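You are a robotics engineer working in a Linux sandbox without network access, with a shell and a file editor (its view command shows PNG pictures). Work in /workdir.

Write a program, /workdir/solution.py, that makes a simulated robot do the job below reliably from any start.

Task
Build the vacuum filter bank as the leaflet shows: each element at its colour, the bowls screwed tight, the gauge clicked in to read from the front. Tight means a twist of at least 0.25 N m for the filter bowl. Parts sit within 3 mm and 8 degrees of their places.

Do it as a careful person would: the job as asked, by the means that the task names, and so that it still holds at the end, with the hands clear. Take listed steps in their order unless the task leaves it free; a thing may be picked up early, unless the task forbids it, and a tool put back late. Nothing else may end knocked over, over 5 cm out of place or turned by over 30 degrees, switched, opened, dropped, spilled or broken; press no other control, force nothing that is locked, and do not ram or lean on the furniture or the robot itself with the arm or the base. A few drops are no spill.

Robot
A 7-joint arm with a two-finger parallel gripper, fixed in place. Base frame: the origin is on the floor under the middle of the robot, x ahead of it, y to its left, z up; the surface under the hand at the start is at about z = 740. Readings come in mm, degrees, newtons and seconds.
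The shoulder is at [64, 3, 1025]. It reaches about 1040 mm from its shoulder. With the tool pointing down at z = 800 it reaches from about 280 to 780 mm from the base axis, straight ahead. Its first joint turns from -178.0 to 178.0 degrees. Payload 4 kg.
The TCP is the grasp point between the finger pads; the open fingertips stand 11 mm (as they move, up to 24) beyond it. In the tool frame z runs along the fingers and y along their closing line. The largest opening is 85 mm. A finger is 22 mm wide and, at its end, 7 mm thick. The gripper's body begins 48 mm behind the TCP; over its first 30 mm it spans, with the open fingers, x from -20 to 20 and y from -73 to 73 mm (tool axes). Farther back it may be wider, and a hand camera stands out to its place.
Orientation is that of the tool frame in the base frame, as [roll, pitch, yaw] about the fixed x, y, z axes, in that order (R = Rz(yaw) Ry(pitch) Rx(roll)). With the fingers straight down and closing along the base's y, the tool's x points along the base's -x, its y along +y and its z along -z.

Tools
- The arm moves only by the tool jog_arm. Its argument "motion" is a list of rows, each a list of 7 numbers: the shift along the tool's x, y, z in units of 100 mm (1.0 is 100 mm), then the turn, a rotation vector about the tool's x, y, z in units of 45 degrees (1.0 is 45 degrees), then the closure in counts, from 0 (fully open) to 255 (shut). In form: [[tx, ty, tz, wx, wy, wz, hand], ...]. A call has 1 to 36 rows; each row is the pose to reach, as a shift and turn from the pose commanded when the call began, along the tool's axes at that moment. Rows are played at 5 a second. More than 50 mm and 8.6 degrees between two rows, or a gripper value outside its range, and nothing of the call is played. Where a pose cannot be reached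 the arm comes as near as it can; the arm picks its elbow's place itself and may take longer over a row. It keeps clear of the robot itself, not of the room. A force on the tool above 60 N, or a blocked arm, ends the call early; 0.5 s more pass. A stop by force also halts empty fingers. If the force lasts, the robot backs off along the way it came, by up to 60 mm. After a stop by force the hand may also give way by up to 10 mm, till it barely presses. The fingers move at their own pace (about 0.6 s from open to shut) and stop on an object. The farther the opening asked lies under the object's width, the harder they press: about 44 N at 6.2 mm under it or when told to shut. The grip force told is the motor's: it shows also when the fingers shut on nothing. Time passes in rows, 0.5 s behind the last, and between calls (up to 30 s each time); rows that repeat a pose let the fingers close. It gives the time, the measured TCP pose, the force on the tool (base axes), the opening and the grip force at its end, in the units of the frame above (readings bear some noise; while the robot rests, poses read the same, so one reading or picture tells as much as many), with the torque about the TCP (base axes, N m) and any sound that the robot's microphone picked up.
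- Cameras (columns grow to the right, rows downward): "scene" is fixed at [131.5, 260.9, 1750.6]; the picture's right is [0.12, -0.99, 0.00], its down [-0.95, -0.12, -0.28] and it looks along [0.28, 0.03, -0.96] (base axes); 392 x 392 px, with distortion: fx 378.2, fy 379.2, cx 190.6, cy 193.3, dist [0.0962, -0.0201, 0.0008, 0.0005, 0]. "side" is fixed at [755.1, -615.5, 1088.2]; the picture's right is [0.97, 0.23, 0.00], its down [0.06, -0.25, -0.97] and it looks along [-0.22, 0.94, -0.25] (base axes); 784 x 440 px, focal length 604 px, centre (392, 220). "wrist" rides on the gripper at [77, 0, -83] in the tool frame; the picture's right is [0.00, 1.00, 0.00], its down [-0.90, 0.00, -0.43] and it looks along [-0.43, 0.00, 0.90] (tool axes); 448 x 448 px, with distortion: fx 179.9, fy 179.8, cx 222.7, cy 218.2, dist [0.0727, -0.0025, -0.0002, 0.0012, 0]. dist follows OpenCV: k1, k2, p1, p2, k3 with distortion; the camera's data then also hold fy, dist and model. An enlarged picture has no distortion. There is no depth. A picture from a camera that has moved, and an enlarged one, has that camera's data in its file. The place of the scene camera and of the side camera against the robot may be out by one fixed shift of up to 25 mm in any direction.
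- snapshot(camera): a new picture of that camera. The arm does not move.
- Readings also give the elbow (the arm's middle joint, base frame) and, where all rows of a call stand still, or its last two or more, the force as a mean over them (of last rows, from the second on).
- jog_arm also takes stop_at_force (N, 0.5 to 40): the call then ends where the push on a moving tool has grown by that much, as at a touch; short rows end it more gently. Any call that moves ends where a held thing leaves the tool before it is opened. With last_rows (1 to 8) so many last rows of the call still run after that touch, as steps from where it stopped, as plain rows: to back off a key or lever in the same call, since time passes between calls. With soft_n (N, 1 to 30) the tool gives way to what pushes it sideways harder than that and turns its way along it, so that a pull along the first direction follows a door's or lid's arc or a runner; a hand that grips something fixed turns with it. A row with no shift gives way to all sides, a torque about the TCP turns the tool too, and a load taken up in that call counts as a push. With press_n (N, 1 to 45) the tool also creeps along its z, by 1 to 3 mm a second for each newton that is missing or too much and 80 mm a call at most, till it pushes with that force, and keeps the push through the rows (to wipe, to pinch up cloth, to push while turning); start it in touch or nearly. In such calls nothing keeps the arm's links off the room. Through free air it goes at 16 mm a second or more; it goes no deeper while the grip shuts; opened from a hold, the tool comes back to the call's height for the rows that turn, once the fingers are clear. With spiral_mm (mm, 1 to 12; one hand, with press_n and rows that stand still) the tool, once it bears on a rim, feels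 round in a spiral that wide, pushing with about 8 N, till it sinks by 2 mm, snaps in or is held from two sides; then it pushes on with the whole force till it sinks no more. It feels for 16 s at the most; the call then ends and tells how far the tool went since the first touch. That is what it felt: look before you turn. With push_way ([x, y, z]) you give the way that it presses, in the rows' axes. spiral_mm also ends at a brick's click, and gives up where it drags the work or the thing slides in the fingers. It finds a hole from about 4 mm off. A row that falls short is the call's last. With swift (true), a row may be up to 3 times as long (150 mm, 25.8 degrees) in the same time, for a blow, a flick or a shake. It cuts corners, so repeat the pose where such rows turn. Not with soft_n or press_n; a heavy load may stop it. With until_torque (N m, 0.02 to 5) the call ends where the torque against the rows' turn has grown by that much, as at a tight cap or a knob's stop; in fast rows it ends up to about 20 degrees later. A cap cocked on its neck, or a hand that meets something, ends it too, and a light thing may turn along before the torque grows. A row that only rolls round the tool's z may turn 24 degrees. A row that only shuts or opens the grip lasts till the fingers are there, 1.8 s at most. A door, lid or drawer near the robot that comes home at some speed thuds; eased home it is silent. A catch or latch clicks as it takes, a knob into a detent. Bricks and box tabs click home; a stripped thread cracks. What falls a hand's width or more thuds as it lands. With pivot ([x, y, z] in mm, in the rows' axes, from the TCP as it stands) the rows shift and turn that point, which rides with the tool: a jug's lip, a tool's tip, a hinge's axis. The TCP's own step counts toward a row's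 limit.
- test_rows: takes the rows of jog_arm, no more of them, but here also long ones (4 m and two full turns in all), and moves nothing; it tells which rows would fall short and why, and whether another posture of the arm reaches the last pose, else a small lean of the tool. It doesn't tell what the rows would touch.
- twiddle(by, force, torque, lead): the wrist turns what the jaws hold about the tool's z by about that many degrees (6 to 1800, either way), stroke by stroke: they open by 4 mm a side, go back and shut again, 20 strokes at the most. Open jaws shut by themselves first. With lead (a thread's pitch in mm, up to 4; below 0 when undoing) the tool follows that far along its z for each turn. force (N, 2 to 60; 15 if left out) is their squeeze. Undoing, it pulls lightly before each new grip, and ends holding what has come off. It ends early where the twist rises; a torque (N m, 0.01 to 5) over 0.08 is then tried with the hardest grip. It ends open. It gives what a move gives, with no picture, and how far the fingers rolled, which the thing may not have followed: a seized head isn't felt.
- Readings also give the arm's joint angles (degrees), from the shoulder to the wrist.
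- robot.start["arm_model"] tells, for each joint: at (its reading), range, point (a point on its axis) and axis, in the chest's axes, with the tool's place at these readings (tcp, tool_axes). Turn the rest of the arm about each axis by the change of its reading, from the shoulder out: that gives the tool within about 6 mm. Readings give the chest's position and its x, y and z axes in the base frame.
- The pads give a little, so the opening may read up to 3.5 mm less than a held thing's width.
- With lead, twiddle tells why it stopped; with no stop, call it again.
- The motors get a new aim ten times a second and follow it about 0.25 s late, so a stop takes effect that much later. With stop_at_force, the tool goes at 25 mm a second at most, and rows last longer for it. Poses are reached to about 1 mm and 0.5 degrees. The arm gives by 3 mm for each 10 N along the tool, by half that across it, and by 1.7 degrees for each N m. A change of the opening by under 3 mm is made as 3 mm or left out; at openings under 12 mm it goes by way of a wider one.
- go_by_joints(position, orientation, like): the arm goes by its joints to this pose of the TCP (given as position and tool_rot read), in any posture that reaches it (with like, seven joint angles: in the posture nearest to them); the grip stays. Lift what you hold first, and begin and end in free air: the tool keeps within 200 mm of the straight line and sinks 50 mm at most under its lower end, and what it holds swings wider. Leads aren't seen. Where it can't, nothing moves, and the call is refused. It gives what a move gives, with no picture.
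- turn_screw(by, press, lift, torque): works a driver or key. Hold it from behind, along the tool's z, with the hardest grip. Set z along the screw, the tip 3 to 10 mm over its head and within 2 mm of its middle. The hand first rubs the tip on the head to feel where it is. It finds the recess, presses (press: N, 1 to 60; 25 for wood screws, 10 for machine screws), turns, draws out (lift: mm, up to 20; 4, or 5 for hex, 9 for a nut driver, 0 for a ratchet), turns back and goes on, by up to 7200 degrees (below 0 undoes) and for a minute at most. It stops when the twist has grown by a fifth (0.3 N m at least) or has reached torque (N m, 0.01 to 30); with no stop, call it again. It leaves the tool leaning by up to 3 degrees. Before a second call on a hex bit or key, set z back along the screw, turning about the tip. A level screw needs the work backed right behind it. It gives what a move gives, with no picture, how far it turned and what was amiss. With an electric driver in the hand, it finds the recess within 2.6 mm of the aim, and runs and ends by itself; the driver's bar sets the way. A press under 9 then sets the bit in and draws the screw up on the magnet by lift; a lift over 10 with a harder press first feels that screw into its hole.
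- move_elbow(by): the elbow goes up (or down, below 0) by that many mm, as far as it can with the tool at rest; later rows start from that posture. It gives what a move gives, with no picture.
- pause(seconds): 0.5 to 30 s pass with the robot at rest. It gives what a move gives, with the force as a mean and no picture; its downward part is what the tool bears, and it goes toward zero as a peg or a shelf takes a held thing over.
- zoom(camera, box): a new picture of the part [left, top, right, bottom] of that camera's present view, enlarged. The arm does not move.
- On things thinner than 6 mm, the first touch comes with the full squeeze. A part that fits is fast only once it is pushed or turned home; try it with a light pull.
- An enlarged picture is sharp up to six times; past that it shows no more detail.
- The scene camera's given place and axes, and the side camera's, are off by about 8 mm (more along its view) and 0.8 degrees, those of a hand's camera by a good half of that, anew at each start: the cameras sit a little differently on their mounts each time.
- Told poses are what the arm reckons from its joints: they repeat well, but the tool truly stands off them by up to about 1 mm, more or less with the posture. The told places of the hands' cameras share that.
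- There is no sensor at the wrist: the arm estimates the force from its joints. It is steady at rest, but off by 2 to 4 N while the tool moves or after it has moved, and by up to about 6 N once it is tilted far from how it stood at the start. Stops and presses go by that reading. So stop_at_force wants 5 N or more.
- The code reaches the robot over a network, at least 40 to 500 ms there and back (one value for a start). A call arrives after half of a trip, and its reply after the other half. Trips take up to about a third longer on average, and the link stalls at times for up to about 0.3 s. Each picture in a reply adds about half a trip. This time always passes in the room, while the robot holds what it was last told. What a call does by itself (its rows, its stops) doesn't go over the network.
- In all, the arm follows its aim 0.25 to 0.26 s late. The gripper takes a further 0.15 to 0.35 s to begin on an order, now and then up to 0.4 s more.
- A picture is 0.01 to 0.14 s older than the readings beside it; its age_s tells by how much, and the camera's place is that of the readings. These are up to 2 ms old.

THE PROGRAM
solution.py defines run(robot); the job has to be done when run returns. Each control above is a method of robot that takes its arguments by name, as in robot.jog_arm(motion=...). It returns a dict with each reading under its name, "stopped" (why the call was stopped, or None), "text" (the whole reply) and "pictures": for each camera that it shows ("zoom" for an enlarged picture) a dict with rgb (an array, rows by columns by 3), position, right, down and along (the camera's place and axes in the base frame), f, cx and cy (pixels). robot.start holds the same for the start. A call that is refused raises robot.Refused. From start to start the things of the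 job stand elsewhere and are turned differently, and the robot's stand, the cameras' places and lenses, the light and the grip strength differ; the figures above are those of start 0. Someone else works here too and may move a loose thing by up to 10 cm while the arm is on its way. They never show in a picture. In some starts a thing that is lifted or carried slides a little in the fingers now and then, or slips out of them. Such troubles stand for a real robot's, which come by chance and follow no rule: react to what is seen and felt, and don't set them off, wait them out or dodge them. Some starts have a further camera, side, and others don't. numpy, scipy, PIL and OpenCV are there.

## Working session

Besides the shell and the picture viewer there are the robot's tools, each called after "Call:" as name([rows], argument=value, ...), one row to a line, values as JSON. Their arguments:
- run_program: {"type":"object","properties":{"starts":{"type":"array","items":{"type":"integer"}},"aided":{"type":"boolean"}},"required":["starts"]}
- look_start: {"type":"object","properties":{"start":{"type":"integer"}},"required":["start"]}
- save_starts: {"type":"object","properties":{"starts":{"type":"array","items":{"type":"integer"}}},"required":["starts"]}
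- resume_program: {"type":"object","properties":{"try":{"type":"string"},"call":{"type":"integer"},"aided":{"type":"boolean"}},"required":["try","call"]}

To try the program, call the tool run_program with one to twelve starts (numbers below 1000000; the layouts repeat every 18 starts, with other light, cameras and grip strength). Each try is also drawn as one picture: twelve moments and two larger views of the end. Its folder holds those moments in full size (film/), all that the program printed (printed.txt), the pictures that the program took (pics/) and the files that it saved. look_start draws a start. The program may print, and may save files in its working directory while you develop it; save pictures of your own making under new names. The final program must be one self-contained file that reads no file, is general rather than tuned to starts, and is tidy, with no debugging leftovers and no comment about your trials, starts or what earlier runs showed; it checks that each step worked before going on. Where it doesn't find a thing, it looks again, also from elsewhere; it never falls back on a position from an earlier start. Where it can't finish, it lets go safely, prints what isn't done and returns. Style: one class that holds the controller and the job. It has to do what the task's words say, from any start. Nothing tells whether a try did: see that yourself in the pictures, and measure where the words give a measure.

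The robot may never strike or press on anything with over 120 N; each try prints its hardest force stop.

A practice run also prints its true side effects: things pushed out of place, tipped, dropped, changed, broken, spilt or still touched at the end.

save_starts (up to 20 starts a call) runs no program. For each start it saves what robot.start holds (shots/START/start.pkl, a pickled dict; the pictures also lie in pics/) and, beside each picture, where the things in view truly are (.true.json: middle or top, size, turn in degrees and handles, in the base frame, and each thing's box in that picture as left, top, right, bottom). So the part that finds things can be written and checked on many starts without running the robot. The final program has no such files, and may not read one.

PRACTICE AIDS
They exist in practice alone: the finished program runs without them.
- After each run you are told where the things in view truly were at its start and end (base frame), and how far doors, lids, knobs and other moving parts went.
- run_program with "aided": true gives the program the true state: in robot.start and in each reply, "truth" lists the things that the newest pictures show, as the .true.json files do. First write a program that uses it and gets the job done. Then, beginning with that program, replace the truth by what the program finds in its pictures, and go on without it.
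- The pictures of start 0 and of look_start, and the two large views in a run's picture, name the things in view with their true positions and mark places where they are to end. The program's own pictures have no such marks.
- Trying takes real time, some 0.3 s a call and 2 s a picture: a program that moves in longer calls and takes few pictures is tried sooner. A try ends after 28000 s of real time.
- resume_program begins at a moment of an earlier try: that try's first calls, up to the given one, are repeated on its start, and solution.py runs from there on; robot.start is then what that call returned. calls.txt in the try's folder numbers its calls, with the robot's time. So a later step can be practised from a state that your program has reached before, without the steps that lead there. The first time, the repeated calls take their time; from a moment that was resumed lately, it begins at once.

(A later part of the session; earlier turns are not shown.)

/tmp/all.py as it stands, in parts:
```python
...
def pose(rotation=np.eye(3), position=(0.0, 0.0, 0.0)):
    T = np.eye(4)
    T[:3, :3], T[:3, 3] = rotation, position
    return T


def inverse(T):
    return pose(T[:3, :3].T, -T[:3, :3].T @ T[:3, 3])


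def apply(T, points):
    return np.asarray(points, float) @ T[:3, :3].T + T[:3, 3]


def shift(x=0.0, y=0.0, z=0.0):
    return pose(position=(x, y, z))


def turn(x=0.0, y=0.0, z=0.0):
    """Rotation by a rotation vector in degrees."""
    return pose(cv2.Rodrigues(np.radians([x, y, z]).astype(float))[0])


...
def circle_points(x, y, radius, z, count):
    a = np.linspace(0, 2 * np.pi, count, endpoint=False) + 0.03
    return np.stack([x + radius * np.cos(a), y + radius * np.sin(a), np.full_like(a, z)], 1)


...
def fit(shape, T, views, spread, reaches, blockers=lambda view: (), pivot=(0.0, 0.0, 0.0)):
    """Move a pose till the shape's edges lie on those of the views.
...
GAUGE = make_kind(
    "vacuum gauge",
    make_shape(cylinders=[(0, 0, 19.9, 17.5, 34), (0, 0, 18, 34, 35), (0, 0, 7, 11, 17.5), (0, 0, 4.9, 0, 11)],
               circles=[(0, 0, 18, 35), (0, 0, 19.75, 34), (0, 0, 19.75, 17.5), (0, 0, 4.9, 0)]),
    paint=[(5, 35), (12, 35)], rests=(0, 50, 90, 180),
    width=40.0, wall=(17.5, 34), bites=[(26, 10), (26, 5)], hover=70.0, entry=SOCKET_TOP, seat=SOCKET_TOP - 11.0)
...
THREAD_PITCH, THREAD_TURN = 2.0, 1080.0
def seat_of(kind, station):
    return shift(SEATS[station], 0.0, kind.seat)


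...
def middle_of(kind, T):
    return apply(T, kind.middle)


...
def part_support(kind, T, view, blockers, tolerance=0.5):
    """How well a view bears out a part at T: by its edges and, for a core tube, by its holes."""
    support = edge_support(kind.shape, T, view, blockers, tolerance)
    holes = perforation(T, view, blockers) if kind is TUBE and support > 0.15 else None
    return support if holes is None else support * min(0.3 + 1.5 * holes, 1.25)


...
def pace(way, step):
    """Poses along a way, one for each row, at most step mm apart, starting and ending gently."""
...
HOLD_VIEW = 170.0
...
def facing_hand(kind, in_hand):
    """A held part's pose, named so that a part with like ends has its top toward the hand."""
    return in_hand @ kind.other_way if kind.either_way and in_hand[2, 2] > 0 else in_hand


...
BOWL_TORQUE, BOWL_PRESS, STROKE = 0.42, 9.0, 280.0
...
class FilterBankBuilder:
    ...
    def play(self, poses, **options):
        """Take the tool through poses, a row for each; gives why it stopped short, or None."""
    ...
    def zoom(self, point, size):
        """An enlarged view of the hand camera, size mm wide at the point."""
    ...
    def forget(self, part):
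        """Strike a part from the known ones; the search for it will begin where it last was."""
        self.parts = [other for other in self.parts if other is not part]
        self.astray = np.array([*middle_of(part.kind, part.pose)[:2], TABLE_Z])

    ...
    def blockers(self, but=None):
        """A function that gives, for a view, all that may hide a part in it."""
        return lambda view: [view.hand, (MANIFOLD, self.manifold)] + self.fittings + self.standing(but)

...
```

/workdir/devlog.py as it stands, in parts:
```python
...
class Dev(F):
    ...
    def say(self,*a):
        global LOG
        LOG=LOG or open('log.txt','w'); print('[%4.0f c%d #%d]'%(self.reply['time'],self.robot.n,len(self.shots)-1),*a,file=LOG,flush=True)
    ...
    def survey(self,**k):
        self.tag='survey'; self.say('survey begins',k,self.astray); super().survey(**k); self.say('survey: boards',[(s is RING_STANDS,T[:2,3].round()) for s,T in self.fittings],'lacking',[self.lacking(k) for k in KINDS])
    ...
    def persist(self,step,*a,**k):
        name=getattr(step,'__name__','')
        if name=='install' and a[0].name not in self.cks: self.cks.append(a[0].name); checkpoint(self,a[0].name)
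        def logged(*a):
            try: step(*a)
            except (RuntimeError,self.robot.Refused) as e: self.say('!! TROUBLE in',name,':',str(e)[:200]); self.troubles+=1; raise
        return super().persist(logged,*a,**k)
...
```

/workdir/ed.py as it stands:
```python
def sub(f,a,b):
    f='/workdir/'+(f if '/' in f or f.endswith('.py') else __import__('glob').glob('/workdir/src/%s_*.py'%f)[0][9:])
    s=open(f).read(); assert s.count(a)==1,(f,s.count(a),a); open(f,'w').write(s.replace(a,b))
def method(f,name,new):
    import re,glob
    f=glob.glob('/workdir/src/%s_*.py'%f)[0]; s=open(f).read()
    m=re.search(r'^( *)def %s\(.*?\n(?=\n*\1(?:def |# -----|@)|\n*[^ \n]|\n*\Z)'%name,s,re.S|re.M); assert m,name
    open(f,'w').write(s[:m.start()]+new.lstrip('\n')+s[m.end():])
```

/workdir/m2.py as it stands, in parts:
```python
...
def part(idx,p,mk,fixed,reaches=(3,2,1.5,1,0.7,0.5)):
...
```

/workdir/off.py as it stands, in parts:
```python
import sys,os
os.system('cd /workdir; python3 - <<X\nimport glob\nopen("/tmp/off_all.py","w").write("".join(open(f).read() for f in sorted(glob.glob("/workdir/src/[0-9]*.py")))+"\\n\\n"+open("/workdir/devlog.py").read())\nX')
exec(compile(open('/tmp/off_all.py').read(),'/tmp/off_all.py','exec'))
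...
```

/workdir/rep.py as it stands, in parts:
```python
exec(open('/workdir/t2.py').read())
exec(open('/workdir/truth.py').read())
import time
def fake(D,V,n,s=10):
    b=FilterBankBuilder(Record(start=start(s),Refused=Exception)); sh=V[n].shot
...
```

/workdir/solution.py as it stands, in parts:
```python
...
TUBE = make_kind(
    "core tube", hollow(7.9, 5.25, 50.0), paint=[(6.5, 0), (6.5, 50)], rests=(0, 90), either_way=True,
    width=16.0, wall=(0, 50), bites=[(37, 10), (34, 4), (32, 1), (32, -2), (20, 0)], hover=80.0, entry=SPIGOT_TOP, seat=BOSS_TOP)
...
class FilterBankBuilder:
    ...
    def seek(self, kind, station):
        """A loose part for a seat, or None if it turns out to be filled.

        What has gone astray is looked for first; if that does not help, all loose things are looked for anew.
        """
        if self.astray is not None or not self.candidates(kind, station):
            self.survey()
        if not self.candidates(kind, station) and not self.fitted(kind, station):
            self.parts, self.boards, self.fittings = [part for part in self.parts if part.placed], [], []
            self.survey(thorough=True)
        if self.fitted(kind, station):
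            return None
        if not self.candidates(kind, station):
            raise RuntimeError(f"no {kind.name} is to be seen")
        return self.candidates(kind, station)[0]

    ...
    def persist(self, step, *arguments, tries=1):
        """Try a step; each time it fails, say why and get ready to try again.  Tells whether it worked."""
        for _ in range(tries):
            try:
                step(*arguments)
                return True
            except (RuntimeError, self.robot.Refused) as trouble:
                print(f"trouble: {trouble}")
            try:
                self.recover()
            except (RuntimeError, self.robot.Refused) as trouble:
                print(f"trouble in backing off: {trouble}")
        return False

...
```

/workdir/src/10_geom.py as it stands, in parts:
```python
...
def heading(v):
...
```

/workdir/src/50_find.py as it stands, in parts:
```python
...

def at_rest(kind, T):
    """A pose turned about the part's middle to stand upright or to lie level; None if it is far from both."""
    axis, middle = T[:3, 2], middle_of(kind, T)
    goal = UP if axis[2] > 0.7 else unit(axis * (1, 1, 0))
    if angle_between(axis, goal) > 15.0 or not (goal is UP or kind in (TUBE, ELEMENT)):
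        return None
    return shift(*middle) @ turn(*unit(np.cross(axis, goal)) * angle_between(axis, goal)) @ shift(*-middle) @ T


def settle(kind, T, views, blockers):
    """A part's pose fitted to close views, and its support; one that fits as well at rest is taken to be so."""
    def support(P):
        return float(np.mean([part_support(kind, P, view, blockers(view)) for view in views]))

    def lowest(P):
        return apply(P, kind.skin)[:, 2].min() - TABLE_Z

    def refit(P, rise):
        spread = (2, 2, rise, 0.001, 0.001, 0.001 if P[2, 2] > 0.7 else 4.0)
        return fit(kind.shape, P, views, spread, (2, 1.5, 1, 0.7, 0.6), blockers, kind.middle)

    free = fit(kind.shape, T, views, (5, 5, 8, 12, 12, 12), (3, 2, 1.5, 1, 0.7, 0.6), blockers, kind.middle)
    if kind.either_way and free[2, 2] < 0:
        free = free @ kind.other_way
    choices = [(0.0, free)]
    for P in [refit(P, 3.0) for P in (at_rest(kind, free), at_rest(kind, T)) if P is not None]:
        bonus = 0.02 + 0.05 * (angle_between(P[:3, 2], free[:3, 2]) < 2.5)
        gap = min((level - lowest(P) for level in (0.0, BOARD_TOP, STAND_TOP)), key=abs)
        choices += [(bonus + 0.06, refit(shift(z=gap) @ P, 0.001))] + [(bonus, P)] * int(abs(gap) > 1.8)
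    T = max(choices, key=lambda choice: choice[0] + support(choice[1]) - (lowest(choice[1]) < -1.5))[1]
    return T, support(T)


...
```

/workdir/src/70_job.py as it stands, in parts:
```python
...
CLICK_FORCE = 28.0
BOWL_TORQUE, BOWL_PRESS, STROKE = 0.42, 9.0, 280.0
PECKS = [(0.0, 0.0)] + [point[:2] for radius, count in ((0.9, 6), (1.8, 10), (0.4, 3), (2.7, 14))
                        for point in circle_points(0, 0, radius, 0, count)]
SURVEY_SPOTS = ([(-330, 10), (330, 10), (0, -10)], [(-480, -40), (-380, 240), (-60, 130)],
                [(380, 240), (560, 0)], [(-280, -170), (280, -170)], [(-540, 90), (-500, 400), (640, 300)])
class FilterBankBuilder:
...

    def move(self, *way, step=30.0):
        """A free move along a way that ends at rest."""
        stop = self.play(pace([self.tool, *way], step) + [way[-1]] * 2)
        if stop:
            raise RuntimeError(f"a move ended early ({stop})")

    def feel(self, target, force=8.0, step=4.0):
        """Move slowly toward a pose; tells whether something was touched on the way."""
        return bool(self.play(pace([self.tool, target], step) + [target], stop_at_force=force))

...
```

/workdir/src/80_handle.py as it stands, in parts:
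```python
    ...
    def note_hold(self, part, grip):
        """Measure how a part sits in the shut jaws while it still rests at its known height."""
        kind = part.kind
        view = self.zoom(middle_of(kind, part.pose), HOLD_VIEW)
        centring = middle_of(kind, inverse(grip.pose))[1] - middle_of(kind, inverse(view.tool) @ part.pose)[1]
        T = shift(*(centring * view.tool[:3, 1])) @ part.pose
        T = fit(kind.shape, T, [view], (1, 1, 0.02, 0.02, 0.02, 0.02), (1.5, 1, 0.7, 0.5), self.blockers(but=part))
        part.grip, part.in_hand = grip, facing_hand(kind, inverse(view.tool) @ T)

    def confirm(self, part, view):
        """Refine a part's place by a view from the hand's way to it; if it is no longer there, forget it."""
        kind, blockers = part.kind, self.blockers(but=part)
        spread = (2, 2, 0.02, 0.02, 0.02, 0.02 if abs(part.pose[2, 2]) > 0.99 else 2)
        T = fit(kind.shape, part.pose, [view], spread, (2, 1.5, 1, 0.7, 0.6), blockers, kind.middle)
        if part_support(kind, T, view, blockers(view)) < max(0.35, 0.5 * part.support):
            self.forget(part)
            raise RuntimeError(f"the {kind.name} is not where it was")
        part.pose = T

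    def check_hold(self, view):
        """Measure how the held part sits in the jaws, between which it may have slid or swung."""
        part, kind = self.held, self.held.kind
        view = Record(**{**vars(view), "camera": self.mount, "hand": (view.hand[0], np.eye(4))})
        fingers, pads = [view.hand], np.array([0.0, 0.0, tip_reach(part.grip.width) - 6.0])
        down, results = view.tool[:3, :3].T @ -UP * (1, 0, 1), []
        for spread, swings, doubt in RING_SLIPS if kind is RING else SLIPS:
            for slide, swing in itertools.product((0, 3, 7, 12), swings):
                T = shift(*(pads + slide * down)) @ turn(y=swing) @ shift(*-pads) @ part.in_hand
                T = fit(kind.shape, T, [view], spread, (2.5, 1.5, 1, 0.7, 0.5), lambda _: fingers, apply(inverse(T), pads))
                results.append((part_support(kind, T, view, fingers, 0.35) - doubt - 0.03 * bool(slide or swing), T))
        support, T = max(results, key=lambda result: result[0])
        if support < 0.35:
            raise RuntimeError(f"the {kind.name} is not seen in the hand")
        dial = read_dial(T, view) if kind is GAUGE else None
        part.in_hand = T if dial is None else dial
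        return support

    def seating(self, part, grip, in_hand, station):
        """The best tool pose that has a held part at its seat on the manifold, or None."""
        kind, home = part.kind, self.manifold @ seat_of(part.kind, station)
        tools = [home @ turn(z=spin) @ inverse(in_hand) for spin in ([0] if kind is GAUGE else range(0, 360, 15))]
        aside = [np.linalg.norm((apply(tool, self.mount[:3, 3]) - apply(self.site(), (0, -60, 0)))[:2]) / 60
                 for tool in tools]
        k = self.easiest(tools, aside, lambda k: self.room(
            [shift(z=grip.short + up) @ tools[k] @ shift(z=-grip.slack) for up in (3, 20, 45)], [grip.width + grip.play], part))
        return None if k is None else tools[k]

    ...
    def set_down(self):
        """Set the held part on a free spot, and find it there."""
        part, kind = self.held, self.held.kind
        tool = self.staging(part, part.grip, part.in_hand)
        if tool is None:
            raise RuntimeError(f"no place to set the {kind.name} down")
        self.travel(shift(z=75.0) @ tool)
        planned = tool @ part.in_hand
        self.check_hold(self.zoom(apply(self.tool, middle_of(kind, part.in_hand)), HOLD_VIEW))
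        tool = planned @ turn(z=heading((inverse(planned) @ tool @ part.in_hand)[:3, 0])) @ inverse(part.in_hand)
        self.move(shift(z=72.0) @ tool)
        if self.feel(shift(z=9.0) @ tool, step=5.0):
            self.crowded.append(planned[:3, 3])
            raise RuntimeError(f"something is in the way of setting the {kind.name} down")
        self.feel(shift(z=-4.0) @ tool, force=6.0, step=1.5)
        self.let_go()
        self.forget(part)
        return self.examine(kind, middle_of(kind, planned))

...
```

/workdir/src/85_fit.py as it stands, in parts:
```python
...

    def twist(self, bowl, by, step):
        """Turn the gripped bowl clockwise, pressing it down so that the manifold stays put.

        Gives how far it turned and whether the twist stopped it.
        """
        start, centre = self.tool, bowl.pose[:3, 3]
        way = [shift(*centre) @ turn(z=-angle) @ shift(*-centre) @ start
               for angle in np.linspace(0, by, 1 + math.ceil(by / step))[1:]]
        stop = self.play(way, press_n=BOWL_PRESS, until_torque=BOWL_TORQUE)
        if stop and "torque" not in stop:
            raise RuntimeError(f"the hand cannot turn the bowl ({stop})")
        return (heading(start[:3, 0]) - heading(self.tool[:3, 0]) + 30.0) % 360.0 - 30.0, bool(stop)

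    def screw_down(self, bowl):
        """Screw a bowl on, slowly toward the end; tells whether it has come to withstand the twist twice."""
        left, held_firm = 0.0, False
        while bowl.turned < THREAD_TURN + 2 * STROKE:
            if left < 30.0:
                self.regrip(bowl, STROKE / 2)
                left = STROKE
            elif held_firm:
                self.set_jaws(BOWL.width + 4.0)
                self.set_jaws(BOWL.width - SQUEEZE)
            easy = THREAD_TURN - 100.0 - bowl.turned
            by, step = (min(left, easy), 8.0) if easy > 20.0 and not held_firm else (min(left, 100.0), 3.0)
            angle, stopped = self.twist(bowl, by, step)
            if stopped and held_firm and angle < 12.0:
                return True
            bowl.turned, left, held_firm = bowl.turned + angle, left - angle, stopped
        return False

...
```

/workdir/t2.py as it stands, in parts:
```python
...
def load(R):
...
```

```bash
cd /workdir && python3 - <<'E'
import json,glob
for s in (9,10):
  for f in sorted(glob.glob('shots/%d/**/*scene.true.json'%s,recursive=True)):
    d=json.load(open(f)); 
    L=d if isinstance(d,list) else d.get('things',d)
    print(f,type(d), list(d)[:5] if isinstance(d,dict) else '')
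    for t in L:
        if any(w in t['name'] for w in ('gauge','manifold','leaflet','board')): print('  ',t)
E
```

```text
shots/9/pics/000_scene.true.json <class 'dict'> ['time_s', 'things']
   {'name': 'filter manifold', 'centre': [411.0, -196.0, 770.0], 'size': [292.0, 112.0, 61.0], 'yaw': 90.0, 'tilt': 0, 'foot_top_z': [740.0, 801.0], 'box': [132, 194, 220, 240]}
   {'name': 'vacuum gauge', 'centre': [348.0, -500.0, 768.0], 'size': [40.0, 40.0, 35.0], 'yaw': -90.0, 'tilt': 0, 'foot_top_z': [751.0, 786.0], 'box': [72, 204, 86, 217]}
   {'name': 'parts board', 'centre': [398.0, -500.0, 751.0], 'size': [260.0, 240.0, 22.0], 'yaw': -90.0, 'tilt': 0, 'foot_top_z': [740.0, 762.0], 'box': [40, 187, 128, 273]}
shots/10/pics/000_scene.true.json <class 'dict'> ['time_s', 'things']
   {'name': 'filter manifold', 'centre': [447.0, -92.0, 770.0], 'size': [292.0, 112.0, 61.0], 'yaw': -95.0, 'tilt': 0, 'foot_top_z': [740.0, 801.0], 'box': [167, 166, 225, 254]}
   {'name': 'vacuum gauge', 'centre': [398.0, -400.0, 768.0], 'size': [40.0, 40.0, 35.0], 'yaw': -90.0, 'tilt': 0, 'foot_top_z': [751.0, 786.0], 'box': [151, 297, 166, 313]}
   {'name': 'parts board', 'centre': [448.0, 220.0, 750.0], 'size': [260.0, 240.0, 21.0], 'yaw': -90.0, 'tilt': 0, 'foot_top_z': [740.0, 761.0], 'box': [173, 90, 252, 164]}
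   {'name': 'leaflet', 'centre': [783.0, -86.0, 873.0], 'size': [420.0, 193.0, 265.0], 'yaw': -87.0, 'tilt': 0, 'foot_top_z': [740.0, 1005.0], 'box': [268, 124, 368, 303]}
```

Call:
look_start(start=9)

```text
time: 0.0
position: [266.3, -325.9, 1076.4]
tool_rot: [179.9, 0.0, 180.0]
force: [0.0, 0.0, 0.0]
ft_torque: [0.0, 0.0, 0.0]
gripper_width: 85.3
gripper_force: 0.1
joint angles: [-56.4, 10.4, 1.8, 89.3, -0.3, 80.4, -121.8]
elbow: [98.1, -66.0, 1439.1]
chest position: [0.0, 0.0, 1024.9]
chest axes: [[1.0, 0.0004, 0.0], [-0.0004, 1.0, 0.0], [0.0, 0.0, 1.0]]
pictures: runs/043_start9/pics/000_scene.png, runs/043_start9/pics/000_wrist.png, runs/043_start9/pics/000_side.png
```

View /workdir/runs/043_start9/pics/000_scene.png

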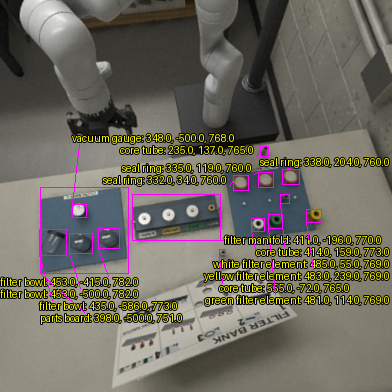

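View /workdir/runs/043_start9/pics/000_side.png

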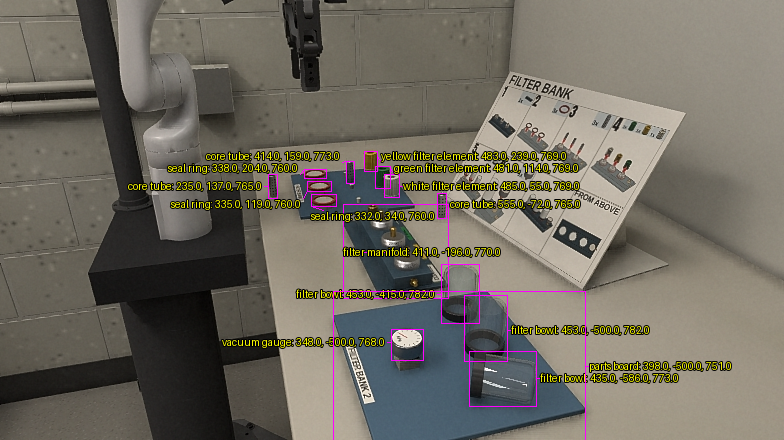

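```bash
cd /workdir
python3 - <<'E'
exec(open('/workdir/ed.py').read())
sub('50','''def at_rest(kind, T):''','''def shifted_to_fit(kind, T, view, blockers, offsets=((0.0, 0.0),)):
    """A part's pose slid over the table, from each of some offsets, to fit one view: the best support and its pose."""
    spread = (2, 2, 0.02, 0.02, 0.02, 0.02 if abs(T[2, 2]) > 0.99 else 2)
    poses = [fit(kind.shape, shift(*offset) @ T, [view], spread, (2, 1.5, 1, 0.7, 0.6), blockers, kind.middle)
             for offset in offsets]
    return max(((part_support(kind, P, view, blockers(view)), P) for P in poses), key=lambda result: result[0])


def at_rest(kind, T):''')
sub('50','''    return T, support(T)
''','''    return T, float(np.mean([shifted_to_fit(kind, T, view, blockers)[0] for view in views]))
''')
method('80','confirm','''
    def confirm(self, part, view):
        """Refine a part's place by a view from the hand's way to it; if it is no longer there, forget it."""
        support, T = shifted_to_fit(part.kind, part.pose, view, self.blockers(but=part), NEARBY)
        if support < max(0.33, 0.5 * part.support):
            self.forget(part)
            raise RuntimeError(f"the {part.kind.name} is not where it was")
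        part.pose = T
''')
sub('70','''SURVEY_SPOTS =''','''NEARBY = [(0.0, 0.0)] + [point[:2] for point in circle_points(0, 0, 3.0, 0, 8)]
SURVEY_SPOTS =''')
sub('80','''        part.grip, part.in_hand = grip, facing_hand(kind, inverse(view.tool) @ T)
''','''        part.grip, part.in_hand = grip, facing_hand(kind, inverse(view.tool) @ T)
        part.support = part_support(kind, T, view, [view.hand], 0.35)
''')
sub('80','''        if support < 0.35:
            raise RuntimeError(f"the {kind.name} is not seen in the hand")''','''        if support < np.clip(0.7 * part.support, 0.22, 0.35):
            raise RuntimeError(f"the {kind.name} is not seen in the hand")''')
sub('80','''        self.check_hold(self.zoom(apply(self.tool, middle_of(kind, part.in_hand)), HOLD_VIEW))
        tool = planned''','''        with contextlib.suppress(RuntimeError):
            self.check_hold(self.zoom(apply(self.tool, middle_of(kind, part.in_hand)), HOLD_VIEW))
        tool = planned''')
method('70','move','''
    def move(self, *way, step=30.0):
        """A free move along a way that ends at rest.  Fingers that come off a thing they have pressed on are no mishap."""
        stop = self.play(pace([self.tool, *way], step) + [way[-1]] * 2)
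        if stop and "left the tool" in stop and not self.held:
            stop = self.play(pace([self.tool, *way], step) + [way[-1]] * 2)
        if stop:
            raise RuntimeError(f"a move ended early ({stop})")
''')
sub('80','''    def seating(self, part, grip, in_hand, station):
        """The best tool pose that has a held part at its seat on the manifold, or None."""
        kind, home = part.kind, self.manifold @ seat_of(part.kind, station)
        tools = [home @ turn(z=spin) @ inverse(in_hand) for spin in ([0] if kind is GAUGE else range(0, 360, 15))]
''','''    def seating(self, part, grip, in_hand, station):
        """The best tool pose that has a part at its seat on the manifold, or None; a held gauge has to face the front."""
        home = self.manifold @ seat_of(part.kind, station)
        spins = [0] if part.kind is GAUGE and not part.placed else range(0, 360, 15)
        tools = [home @ turn(z=spin) @ inverse(in_hand) for spin in spins]
''')
E
grep -n "kind" src/80_handle.py | sed -n '/def seating/,$p' | head -3; sed -n '/def seating/,/def free_spots/p' src/80_handle.py
```

```text
    def seating(self, part, grip, in_hand, station):
        """The best tool pose that has a part at its seat on the manifold, or None; a held gauge has to face the front."""
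        home = self.manifold @ seat_of(part.kind, station)
        spins = [0] if part.kind is GAUGE and not part.placed else range(0, 360, 15)
        tools = [home @ turn(z=spin) @ inverse(in_hand) for spin in spins]
        aside = [np.linalg.norm((apply(tool, self.mount[:3, 3]) - apply(self.site(), (0, -60, 0)))[:2]) / 60
                 for tool in tools]
        k = self.easiest(tools, aside, lambda k: self.room(
            [shift(z=grip.short + up) @ tools[k] @ shift(z=-grip.slack) for up in (3, 20, 45)], [grip.width + grip.play], part))
        return None if k is None else tools[k]

    def free_spots(self, part, radius):
```

```bash
cd /workdir && for x in 040_start6:160 041_start20:192 041_start33:158; do f=runs/${x%:*}/log.txt; n=${x#*:}; echo "== $x"; sed -n "$((n-18)),${n}p" $f | grep "twist by\|lower" | sed 's/ rot \[[^]]*\]//; s/ q \[.*\(, [-0-9]*\)\]/ q7\1/' | cut -c1-190; done; echo; grep -h "twist by.*True T0" runs/042_start*/log.txt | sed 's/ rot \[[^]]*\]//; s/ q \[.*\(, [-0-9]*\)\]/ q7\1/' | awk '{print $10,$13,$23,$24,$25,$28}' | head -70 | paste - - - 
```

```text
== 040_start6:160
[ 809 c307 #94] lower filter bowl calls 3 at [-0.2, 0.2, -5.2]
[ 828 c313 #94] twist by 280 step 8 -> 280.0 True T0 0.05 p [432.5, 361.6, 839.9] F [1.1, 1.2, 0.9] T [-0.32, 0.19, 0.24] w 48.4 44.8 q7, -150
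[ 848 c318 #94] twist by 100 step 3 -> 99.9 False T0 -0.19 p [432.8, 365.2, 839.8] F [-0.2, 2.2, 7.5] T [0.3, 0.09, 0.1] w 49.3 45.3 q7, -5
[ 854 c320 #94] twist by 180 step 8 -> 180.0 False T0 0.10 p [432.6, 361.8, 838.7] F [3.1, 4.5, 8.5] T [0.09, -0.13, 0.04] w 49.3 44.9 q7, -158
[ 875 c326 #94] twist by 280 step 8 -> 280.0 False T0 -0.05 p [431.7, 358.6, 831.7] F [0.8, 3.8, 6.7] T [0.34, 0.12, -0.1] w 49.3 44.5 q7, -159
[ 890 c331 #94] twist by 140 step 8 -> 140.0 False T0 -0.04 p [433.4, 363.6, 831.9] F [-4.5, 5.3, 11.2] T [-0.57, -0.8, -0.03] w 48.4 44.7 q7, -41
[ 900 c332 #94] twist by 100 step 3 -> 99.9 False T0 -0.03 p [432.9, 360.1, 830.7] F [1.8, 2.0, 12.5] T [-0.34, 1.16, -0.02] w 48.4 44.5 q7, -126
[ 903 c333 #94] twist by 40 step 3 -> 40.2 False T0 -0.02 p [431.5, 359.3, 830.7] F [-2.4, -1.3, 11.5] T [0.56, -0.05, -0.01] w 48.4 45.1 q7, -158
[ 921 c338 #94] twist by 100 step 3 -> 89.1 True T0 -0.03 p [431.3, 362.1, 829.5] F [0.4, -0.9, 2.4] T [0.0, 0.39, 0.17] w 49.3 44.9 q7, 4
[ 926 c341 #94] twist by 100 step 3 -> 3.4 True T0 -0.37 p [431.1, 363.2, 829.3] F [-1.6, -1.2, -0.1] T [0.51, -0.59, -0.56] w 49.3 45.0 q7, 2
== 041_start20:192
[ 976 c366 #94] lower filter bowl calls 3 at [-0.3, -0.8, -5.2]
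[ 989 c371 #94] twist by 280 step 8 -> 279.8 False T0 0.03 p [406.2, 270.2, 839.7] F [-4.1, -4.1, 6.7] T [-0.01, -0.08, 0.11] w 48.7 36.9 q7, -140
[1007 c377 #94] twist by 280 step 8 -> 279.8 False T0 0.15 p [406.7, 273.3, 835.4] F [-4.4, -6.6, 7.7] T [0.08, 0.02, 0.1] w 49.3 36.9 q7, -147
[1024 c383 #94] twist by 280 step 8 -> 279.9 False T0 0.15 p [406.6, 272.3, 833.5] F [-4.3, -9.1, 8.2] T [0.39, 0.58, 0.02] w 48.7 36.6 q7, -153
[1038 c388 #94] twist by 140 step 8 -> 140.4 False T0 0.12 p [404.3, 268.9, 833.6] F [-1.1, -14.0, 8.0] T [-0.16, 0.06, 0.06] w 49.3 36.8 q7, -47
[1046 c389 #94] twist by 100 step 3 -> 100.2 False T0 0.06 p [405.3, 272.1, 833.0] F [-0.7, -14.1, 6.8] T [-0.26, 0.38, 0.13] w 49.3 36.6 q7, -127
[1049 c390 #94] twist by 39 step 3 -> 39.5 False T0 0.13 p [406.6, 272.6, 832.9] F [-0.2, -17.2, 9.3] T [0.02, 0.04, 0.08] w 49.3 36.8 q7, -158
[1066 c395 #94] twist by 100 step 3 -> 99.7 False T0 0.02 p [408.4, 276.0, 831.7] F [-2.7, -4.1, 9.9] T [0.22, -0.37, 0.14] w 48.7 37.1 q7, -13
[1073 c396 #94] twist by 100 step 3 -> 96.1 True T0 0.14 p [410.2, 274.1, 831.1] F [-1.2, -0.4, -0.5] T [0.69, -0.43, -0.12] w 48.7 36.5 q7, -94
[1077 c399 #94] twist by 84 step 3 -> 1.3 True T0 0.37 p [410.0, 273.8, 831.0] F [-1.8, -1.1, 0.8] T [0.65, -0.46, -0.16] w 48.7 36.0 q7, -95
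== 041_start33:158
[ 798 c299 #86] lower filter bowl calls 3 at [0.1, 0.0, -6.2]
[ 815 c305 #86] twist by 280 step 8 -> 280.2 False T0 0.24 p [371.4, 358.0, 838.2] F [-0.5, 1.9, 7.7] T [-0.18, -0.1, 0.1] w 49.2 24.7 q7, -160
[ 833 c311 #86] twist by 280 step 8 -> 279.8 False T0 0.16 p [371.5, 356.5, 832.5] F [-2.2, 2.7, 7.2] T [0.14, 0.09, 0.2] w 49.2 24.5 q7, -156
[ 851 c317 #86] twist by 280 step 8 -> 280.0 False T0 0.06 p [371.3, 356.5, 830.9] F [-2.0, 5.1, 9.4] T [-0.03, 0.19, 0.22] w 48.8 24.8 q7, -163
[ 865 c322 #86] twist by 140 step 8 -> 139.4 False T0 0.07 p [371.1, 356.6, 830.8] F [-3.5, 8.0, 6.6] T [0.01, -0.34, 0.24] w 48.8 24.7 q7, -44
[ 873 c323 #86] twist by 100 step 3 -> 100.1 False T0 0.24 p [371.3, 357.3, 830.3] F [-5.8, 6.8, 9.1] T [0.06, 0.04, 0.2] w 48.8 24.9 q7, -126
[ 876 c324 #86] twist by 41 step 3 -> 40.2 False T0 0.20 p [371.6, 357.3, 830.0] F [-5.4, 4.6, 9.2] T [0.57, 0.11, 0.41] w 48.8 24.8 q7, -158
[ 893 c329 #86] twist by 100 step 3 -> 99.8 False T0 0.31 p [370.6, 354.8, 829.1] F [-4.0, 7.5, 8.1] T [0.06, -0.09, 0.16] w 48.8 25.2 q7, -14
[ 896 c330 #86] twist by 100 step 3 -> 24.3 True T0 0.16 p [369.6, 353.8, 828.9] F [-0.3, 1.1, -0.6] T [0.13, -0.21, 0.3] w 48.4 24.5 q7, -36
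[ 900 c333 #86] twist by 100 step 3 -> 5.6 True T0 0.16 p [369.3, 353.7, 828.7] F [0.0, 0.2, -0.8] T [-0.01, -0.27, 0.22] w 48.4 25.0 q7, -41

-> T0 T [0.1, -0.39, 48.4	-> T0 T [0.69, -0.18, 48.9	12.3 0.18 [0.31, -0.81, -0.11] 26.8
2.1 0.01 [0.16, -0.27, -0.38] 26.3	9.6 0.12 [-0.05, 0.39, -0.12] 27.6	0.9 -0.04 [0.56, -0.6, -0.43] 26.6
9.4 0.20 [-0.08, 0.07, 0.17] 22.9	6.6 -0.10 [0.02, 0.03, -0.34] 22.6	0.9 -0.04 [-0.04, 0.22, -0.37] 22.9
22.0 0.23 [0.01, 0.19, -0.38] 22.9	0.9 -0.02 [-0.04, -0.18, -0.4] 23.0	8.1 0.28 [0.16, -0.25, 0.13] 23.1
0.9 -0.17 [0.0, -0.42, -0.22] 22.4	-> T0 T [0.21, -0.01, 48.5	-> T0 T [0.53, 0.24, 48.5
23.4 0.07 [0.15, -0.04, -0.32] 30.0	3.2 0.31 [-0.28, 0.37, -0.17] 30.0	8.2 0.17 [0.05, 0.53, -0.04] 29.9
1.4 0.11 [0.23, -0.41, -0.11] 29.7	-> T0 T [0.23, -0.4, 49.3	-> T0 T [0.12, -0.71, 48.3
-> T0 T [0.02, -0.07, 49.3	11.7 -0.09 [-0.19, 0.7, -0.35] 29.4	6.3 -0.20 [-0.19, 0.07, -0.34] 29.7
8.1 0.13 [-0.41, -0.02, -0.58] 30.0	1.5 -0.10 [0.07, 0.51, -0.17] 29.8	-> T0 T [0.17, -1.45, 48.8
-> T0 T [0.31, -0.43, 48.4	16.6 0.05 [0.14, 0.15, -0.43] 31.9	7.5 -0.11 [0.18, -0.15, -0.25] 31.6
18.7 0.15 [0.31, -0.13, -0.44] 31.8	11.7 -0.19 [0.27, -1.1, -0.01] 31.6	-> T0 T [-0.16, 0.17, 49.2
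-> T0 T [0.25, -0.47, 48.8	10.9 0.00 [-0.25, 0.13, -0.4] 34.3	6.5 -0.24 [0.77, -0.27, 0.18] 34.9
6.6 0.19 [0.13, 0.72, -0.11] 35.0	4.1 -0.01 [-0.18, 0.17, -0.61] 35.1	-> T0 T [0.33, -0.09, 48.8
-> T0 T [0.21, -0.58, 48.8	-> T0 T [-0.11, 0.49, 48.8	-> T0 T [0.1, -0.43, 48.8
7.5 0.04 [0.05, -0.79, -0.21] 36.0	1.0 -0.15 [0.29, -0.58, -0.55] 35.9	10.6 0.07 [0.03, -0.35, 0.07] 29.9
6.0 0.44 [0.48, -0.38, 0.21] 29.5	15.9 0.15 [0.17, -0.75, 0.06] 29.5	8.2 0.10 [-0.53, -0.28, -0.31] 30.3
8.2 0.14 [-0.56, 0.58, -0.17] 29.8	7.0 0.18 [-0.45, 0.16, -0.14] 30.7	-> T0 T [0.44, -0.38, 49.1
-> T0 T [0.4, 0.06, 48.4	-> T0 T [0.5, 0.11, 49.1	8.0 0.31 [-0.09, 0.07, -0.13] 36.0
1.0 -0.07 [0.16, -0.3, -0.34] 35.8	17.5 0.13 [0.03, -0.94, -0.26] 35.8	11.1 0.16 [-0.26, -0.2, -0.34] 36.1
-> T0 T [0.09, 0.18, 49.3	-> T0 T [-0.2, 0.59, 49.3	8.7 0.04 [-0.66, 1.04, -0.27] 32.9
1.5 -0.19 [0.37, -0.25, -0.42] 32.5	9.5 0.00 [0.21, -0.21, -0.17] 33.4	2.0 -0.06 [0.25, -0.32, -0.11] 32.9
-> T0 T [-0.44, 0.6, 48.4	-> T0 T [-0.07, 0.03, 48.7	10.9 0.01 [-0.17, 0.85, -0.31] 25.2
1.2 -0.41 [-0.75, 0.33, -0.46] 25.6	17.5 0.16 [0.11, -0.24, 0.25] 24.6	1.5 -0.25 [-0.18, 0.07, -0.35] 25.4
-> T0 T [0.2, 0.15, 48.4		
```

```bash
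cd /workdir && python3 - <<'E'
exec(open('/workdir/ed.py').read())
method('85','twist','''
    def twist(self, bowl, by, step):
        """Turn the gripped bowl clockwise, pressing it down so that the manifold stays put.

        Well past the end of the thread a lower twist counts, as a weak grip slips early.
        Gives how far it turned and whether the twist stopped it.
        """
        start = self.tool
        way = [start @ turn(z=angle) for angle in np.linspace(0, by, 1 + math.ceil(by / step))[1:]]
        torque = BOWL_TORQUE if bowl.turned < THREAD_TURN + STROKE else LEAST_BOWL_TORQUE
        stop = self.play(way, press_n=BOWL_PRESS, until_torque=torque)
        if stop and "torque" not in stop:
            raise RuntimeError(f"the hand cannot turn the bowl ({stop})")
        return (heading(start[:3, 0]) - heading(self.tool[:3, 0]) + 30.0) % 360.0 - 30.0, bool(stop)
''')
sub('70','BOWL_TORQUE, BOWL_PRESS, STROKE = 0.42, 9.0, 280.0','BOWL_TORQUE, LEAST_BOWL_TORQUE, BOWL_PRESS, STROKE = 0.42, 0.32, 9.0, 280.0')
sub('85','while bowl.turned < THREAD_TURN + 2 * STROKE:','while bowl.turned < THREAD_TURN + 3 * STROKE:')
E
cat src/10_geom.py; cat devrun.py; cat build.py
```

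```text
import collections
import contextlib
import functools
import itertools
import math
from types import SimpleNamespace as Record

import cv2
import numpy as np
from scipy.spatial.transform import Rotation

UP = np.array([0.0, 0.0, 1.0])


# ---------------------------------------------------------------- poses (4 x 4, mm)

def unit(v):
    return v / np.maximum(np.linalg.norm(v, axis=-1, keepdims=True), 1e-12)


def pose(rotation=np.eye(3), position=(0.0, 0.0, 0.0)):
    T = np.eye(4)
    T[:3, :3], T[:3, 3] = rotation, position
    return T


def inverse(T):
    return pose(T[:3, :3].T, -T[:3, :3].T @ T[:3, 3])


def apply(T, points):
    return np.asarray(points, float) @ T[:3, :3].T + T[:3, 3]


def shift(x=0.0, y=0.0, z=0.0):
    return pose(position=(x, y, z))


def turn(x=0.0, y=0.0, z=0.0):
    """Rotation by a rotation vector in degrees."""
    return pose(cv2.Rodrigues(np.radians([x, y, z]).astype(float))[0])


def twist_of(T):
    """Shift (mm) and rotation vector (degrees) of a pose."""
    return T[:3, 3].copy(), Rotation.from_matrix(T[:3, :3]).as_rotvec(degrees=True)


def angle_between(a, b):
    return math.degrees(math.acos(np.clip(unit(a) @ unit(b), -1.0, 1.0)))


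def heading(v):
    return math.degrees(math.atan2(v[1], v[0]))


def wrap(degrees):
    return (degrees + 180.0) % 360.0 - 180.0
def run(robot):
    import builtins
    cv2.setNumThreads(1)
    t=time.process_time(); real=builtins.print
    d=restore(robot,*RESUME) if RESUME else Dev(robot)
    globals()['print']=lambda *a,**k: real(*a,**k) if k else d.say('print:',*a)
    undone='cut'
    try:
        if RESUME:
            keep=Dev.persist; skip=[5]
            def persist(self,step,*a,**k):
                if skip[0]: skip[0]-=1; return True
                return keep(self,step,*a,**k)
            Dev.persist=persist
        undone=[(k.name,s) for k,s in d.build()]; d.finish()
    except Budget: pass
    except Exception: real(traceback.format_exc()[-700:])
    import resource
    real('UNDONE',undone,len(d.open_seats()),'troubles',d.troubles,'cpu %.0f'%(time.process_time()-t),'MB',resource.getrusage(resource.RUSAGE_SELF).ru_maxrss//1024)
    d.dump()
RESUME=None
import glob,sys
body=''.join(open(f).read() for f in sorted(glob.glob('/workdir/src/[0-9]*.py')))
for extra in sys.argv[1:]: body+='\n\n'+open(extra).read()
open('/workdir/solution.py','w').write(body)
compile(body,'solution.py','exec')
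print(len(body.split('\n')),'lines')
```

```bash
cd /workdir && python3 - <<'E'
exec(open('/workdir/ed.py').read())
sub('90','''        self.survey()
        failures =''','''        self.persist(self.survey)
        failures =''')
sub('90','''            except (RuntimeError, self.robot.Refused) as trouble:
                print(f"trouble: {trouble}")''','''            except (RuntimeError, ValueError, self.robot.Refused) as trouble:
                print(f"trouble: {trouble}")''')
sub('90','''            except (RuntimeError, self.robot.Refused) as trouble:
                print(f"trouble in''','''            except (RuntimeError, ValueError, self.robot.Refused) as trouble:
                print(f"trouble in''')
sub('devrun.py','skip=[5]','skip=[6]')
sub('devlog.py','except (RuntimeError,self.robot.Refused) as e: self.say(\'!! TROUBLE in\',name,\':\',str(e)[:200])','except (RuntimeError,ValueError,self.robot.Refused) as e: self.say(\'!! TROUBLE in\',name,\':\',str(e)[:200],traceback.format_exc()[-900:] if isinstance(e,ValueError) else \'\')')
E
python3 build.py devlog.py devrun.py && cp solution.py /tmp/sol_044.py && python3 - <<'E'
exec(open('/workdir/rep.py').read())
D,V=load('042_start38')
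for n,xy in ((56,(146,563)),(67,(35,505))):
    b=fake(D,V,n); p=[p for p in b.parts if p.kind is TUBE and np.linalg.norm(p.pose[:2,3]-xy)<6][0]; T=p.pose
    t=time.time(); b.confirm(p,V[n]); print((p.pose-T)[:3,3].round(1),shifted_to_fit(TUBE,p.pose,V[n],b.blockers(p))[0],time.time()-t)
for run,n,xy in (('042_start36',105,(707,10)),('042_start39',101,(684,211)),('042_start36',69,(408,395))):
    D,V=load(run); b=fake(D,V,n); p=[p for p in b.parts if np.linalg.norm(p.pose[:2,3]-xy)<6][0]
    print(shifted_to_fit(p.kind,p.pose,V[n],b.blockers(p),NEARBY)[0])
E
```

```text
2084 lines
[-2.3  1.5 -0. ] 0.8271100492466238 0.3786959648132324
[-2.2 -0.1 -0. ] 0.7955352348755996 0.37912416458129883
0.11649763714078987
0.1965687624728868
0.09335683872325809
```

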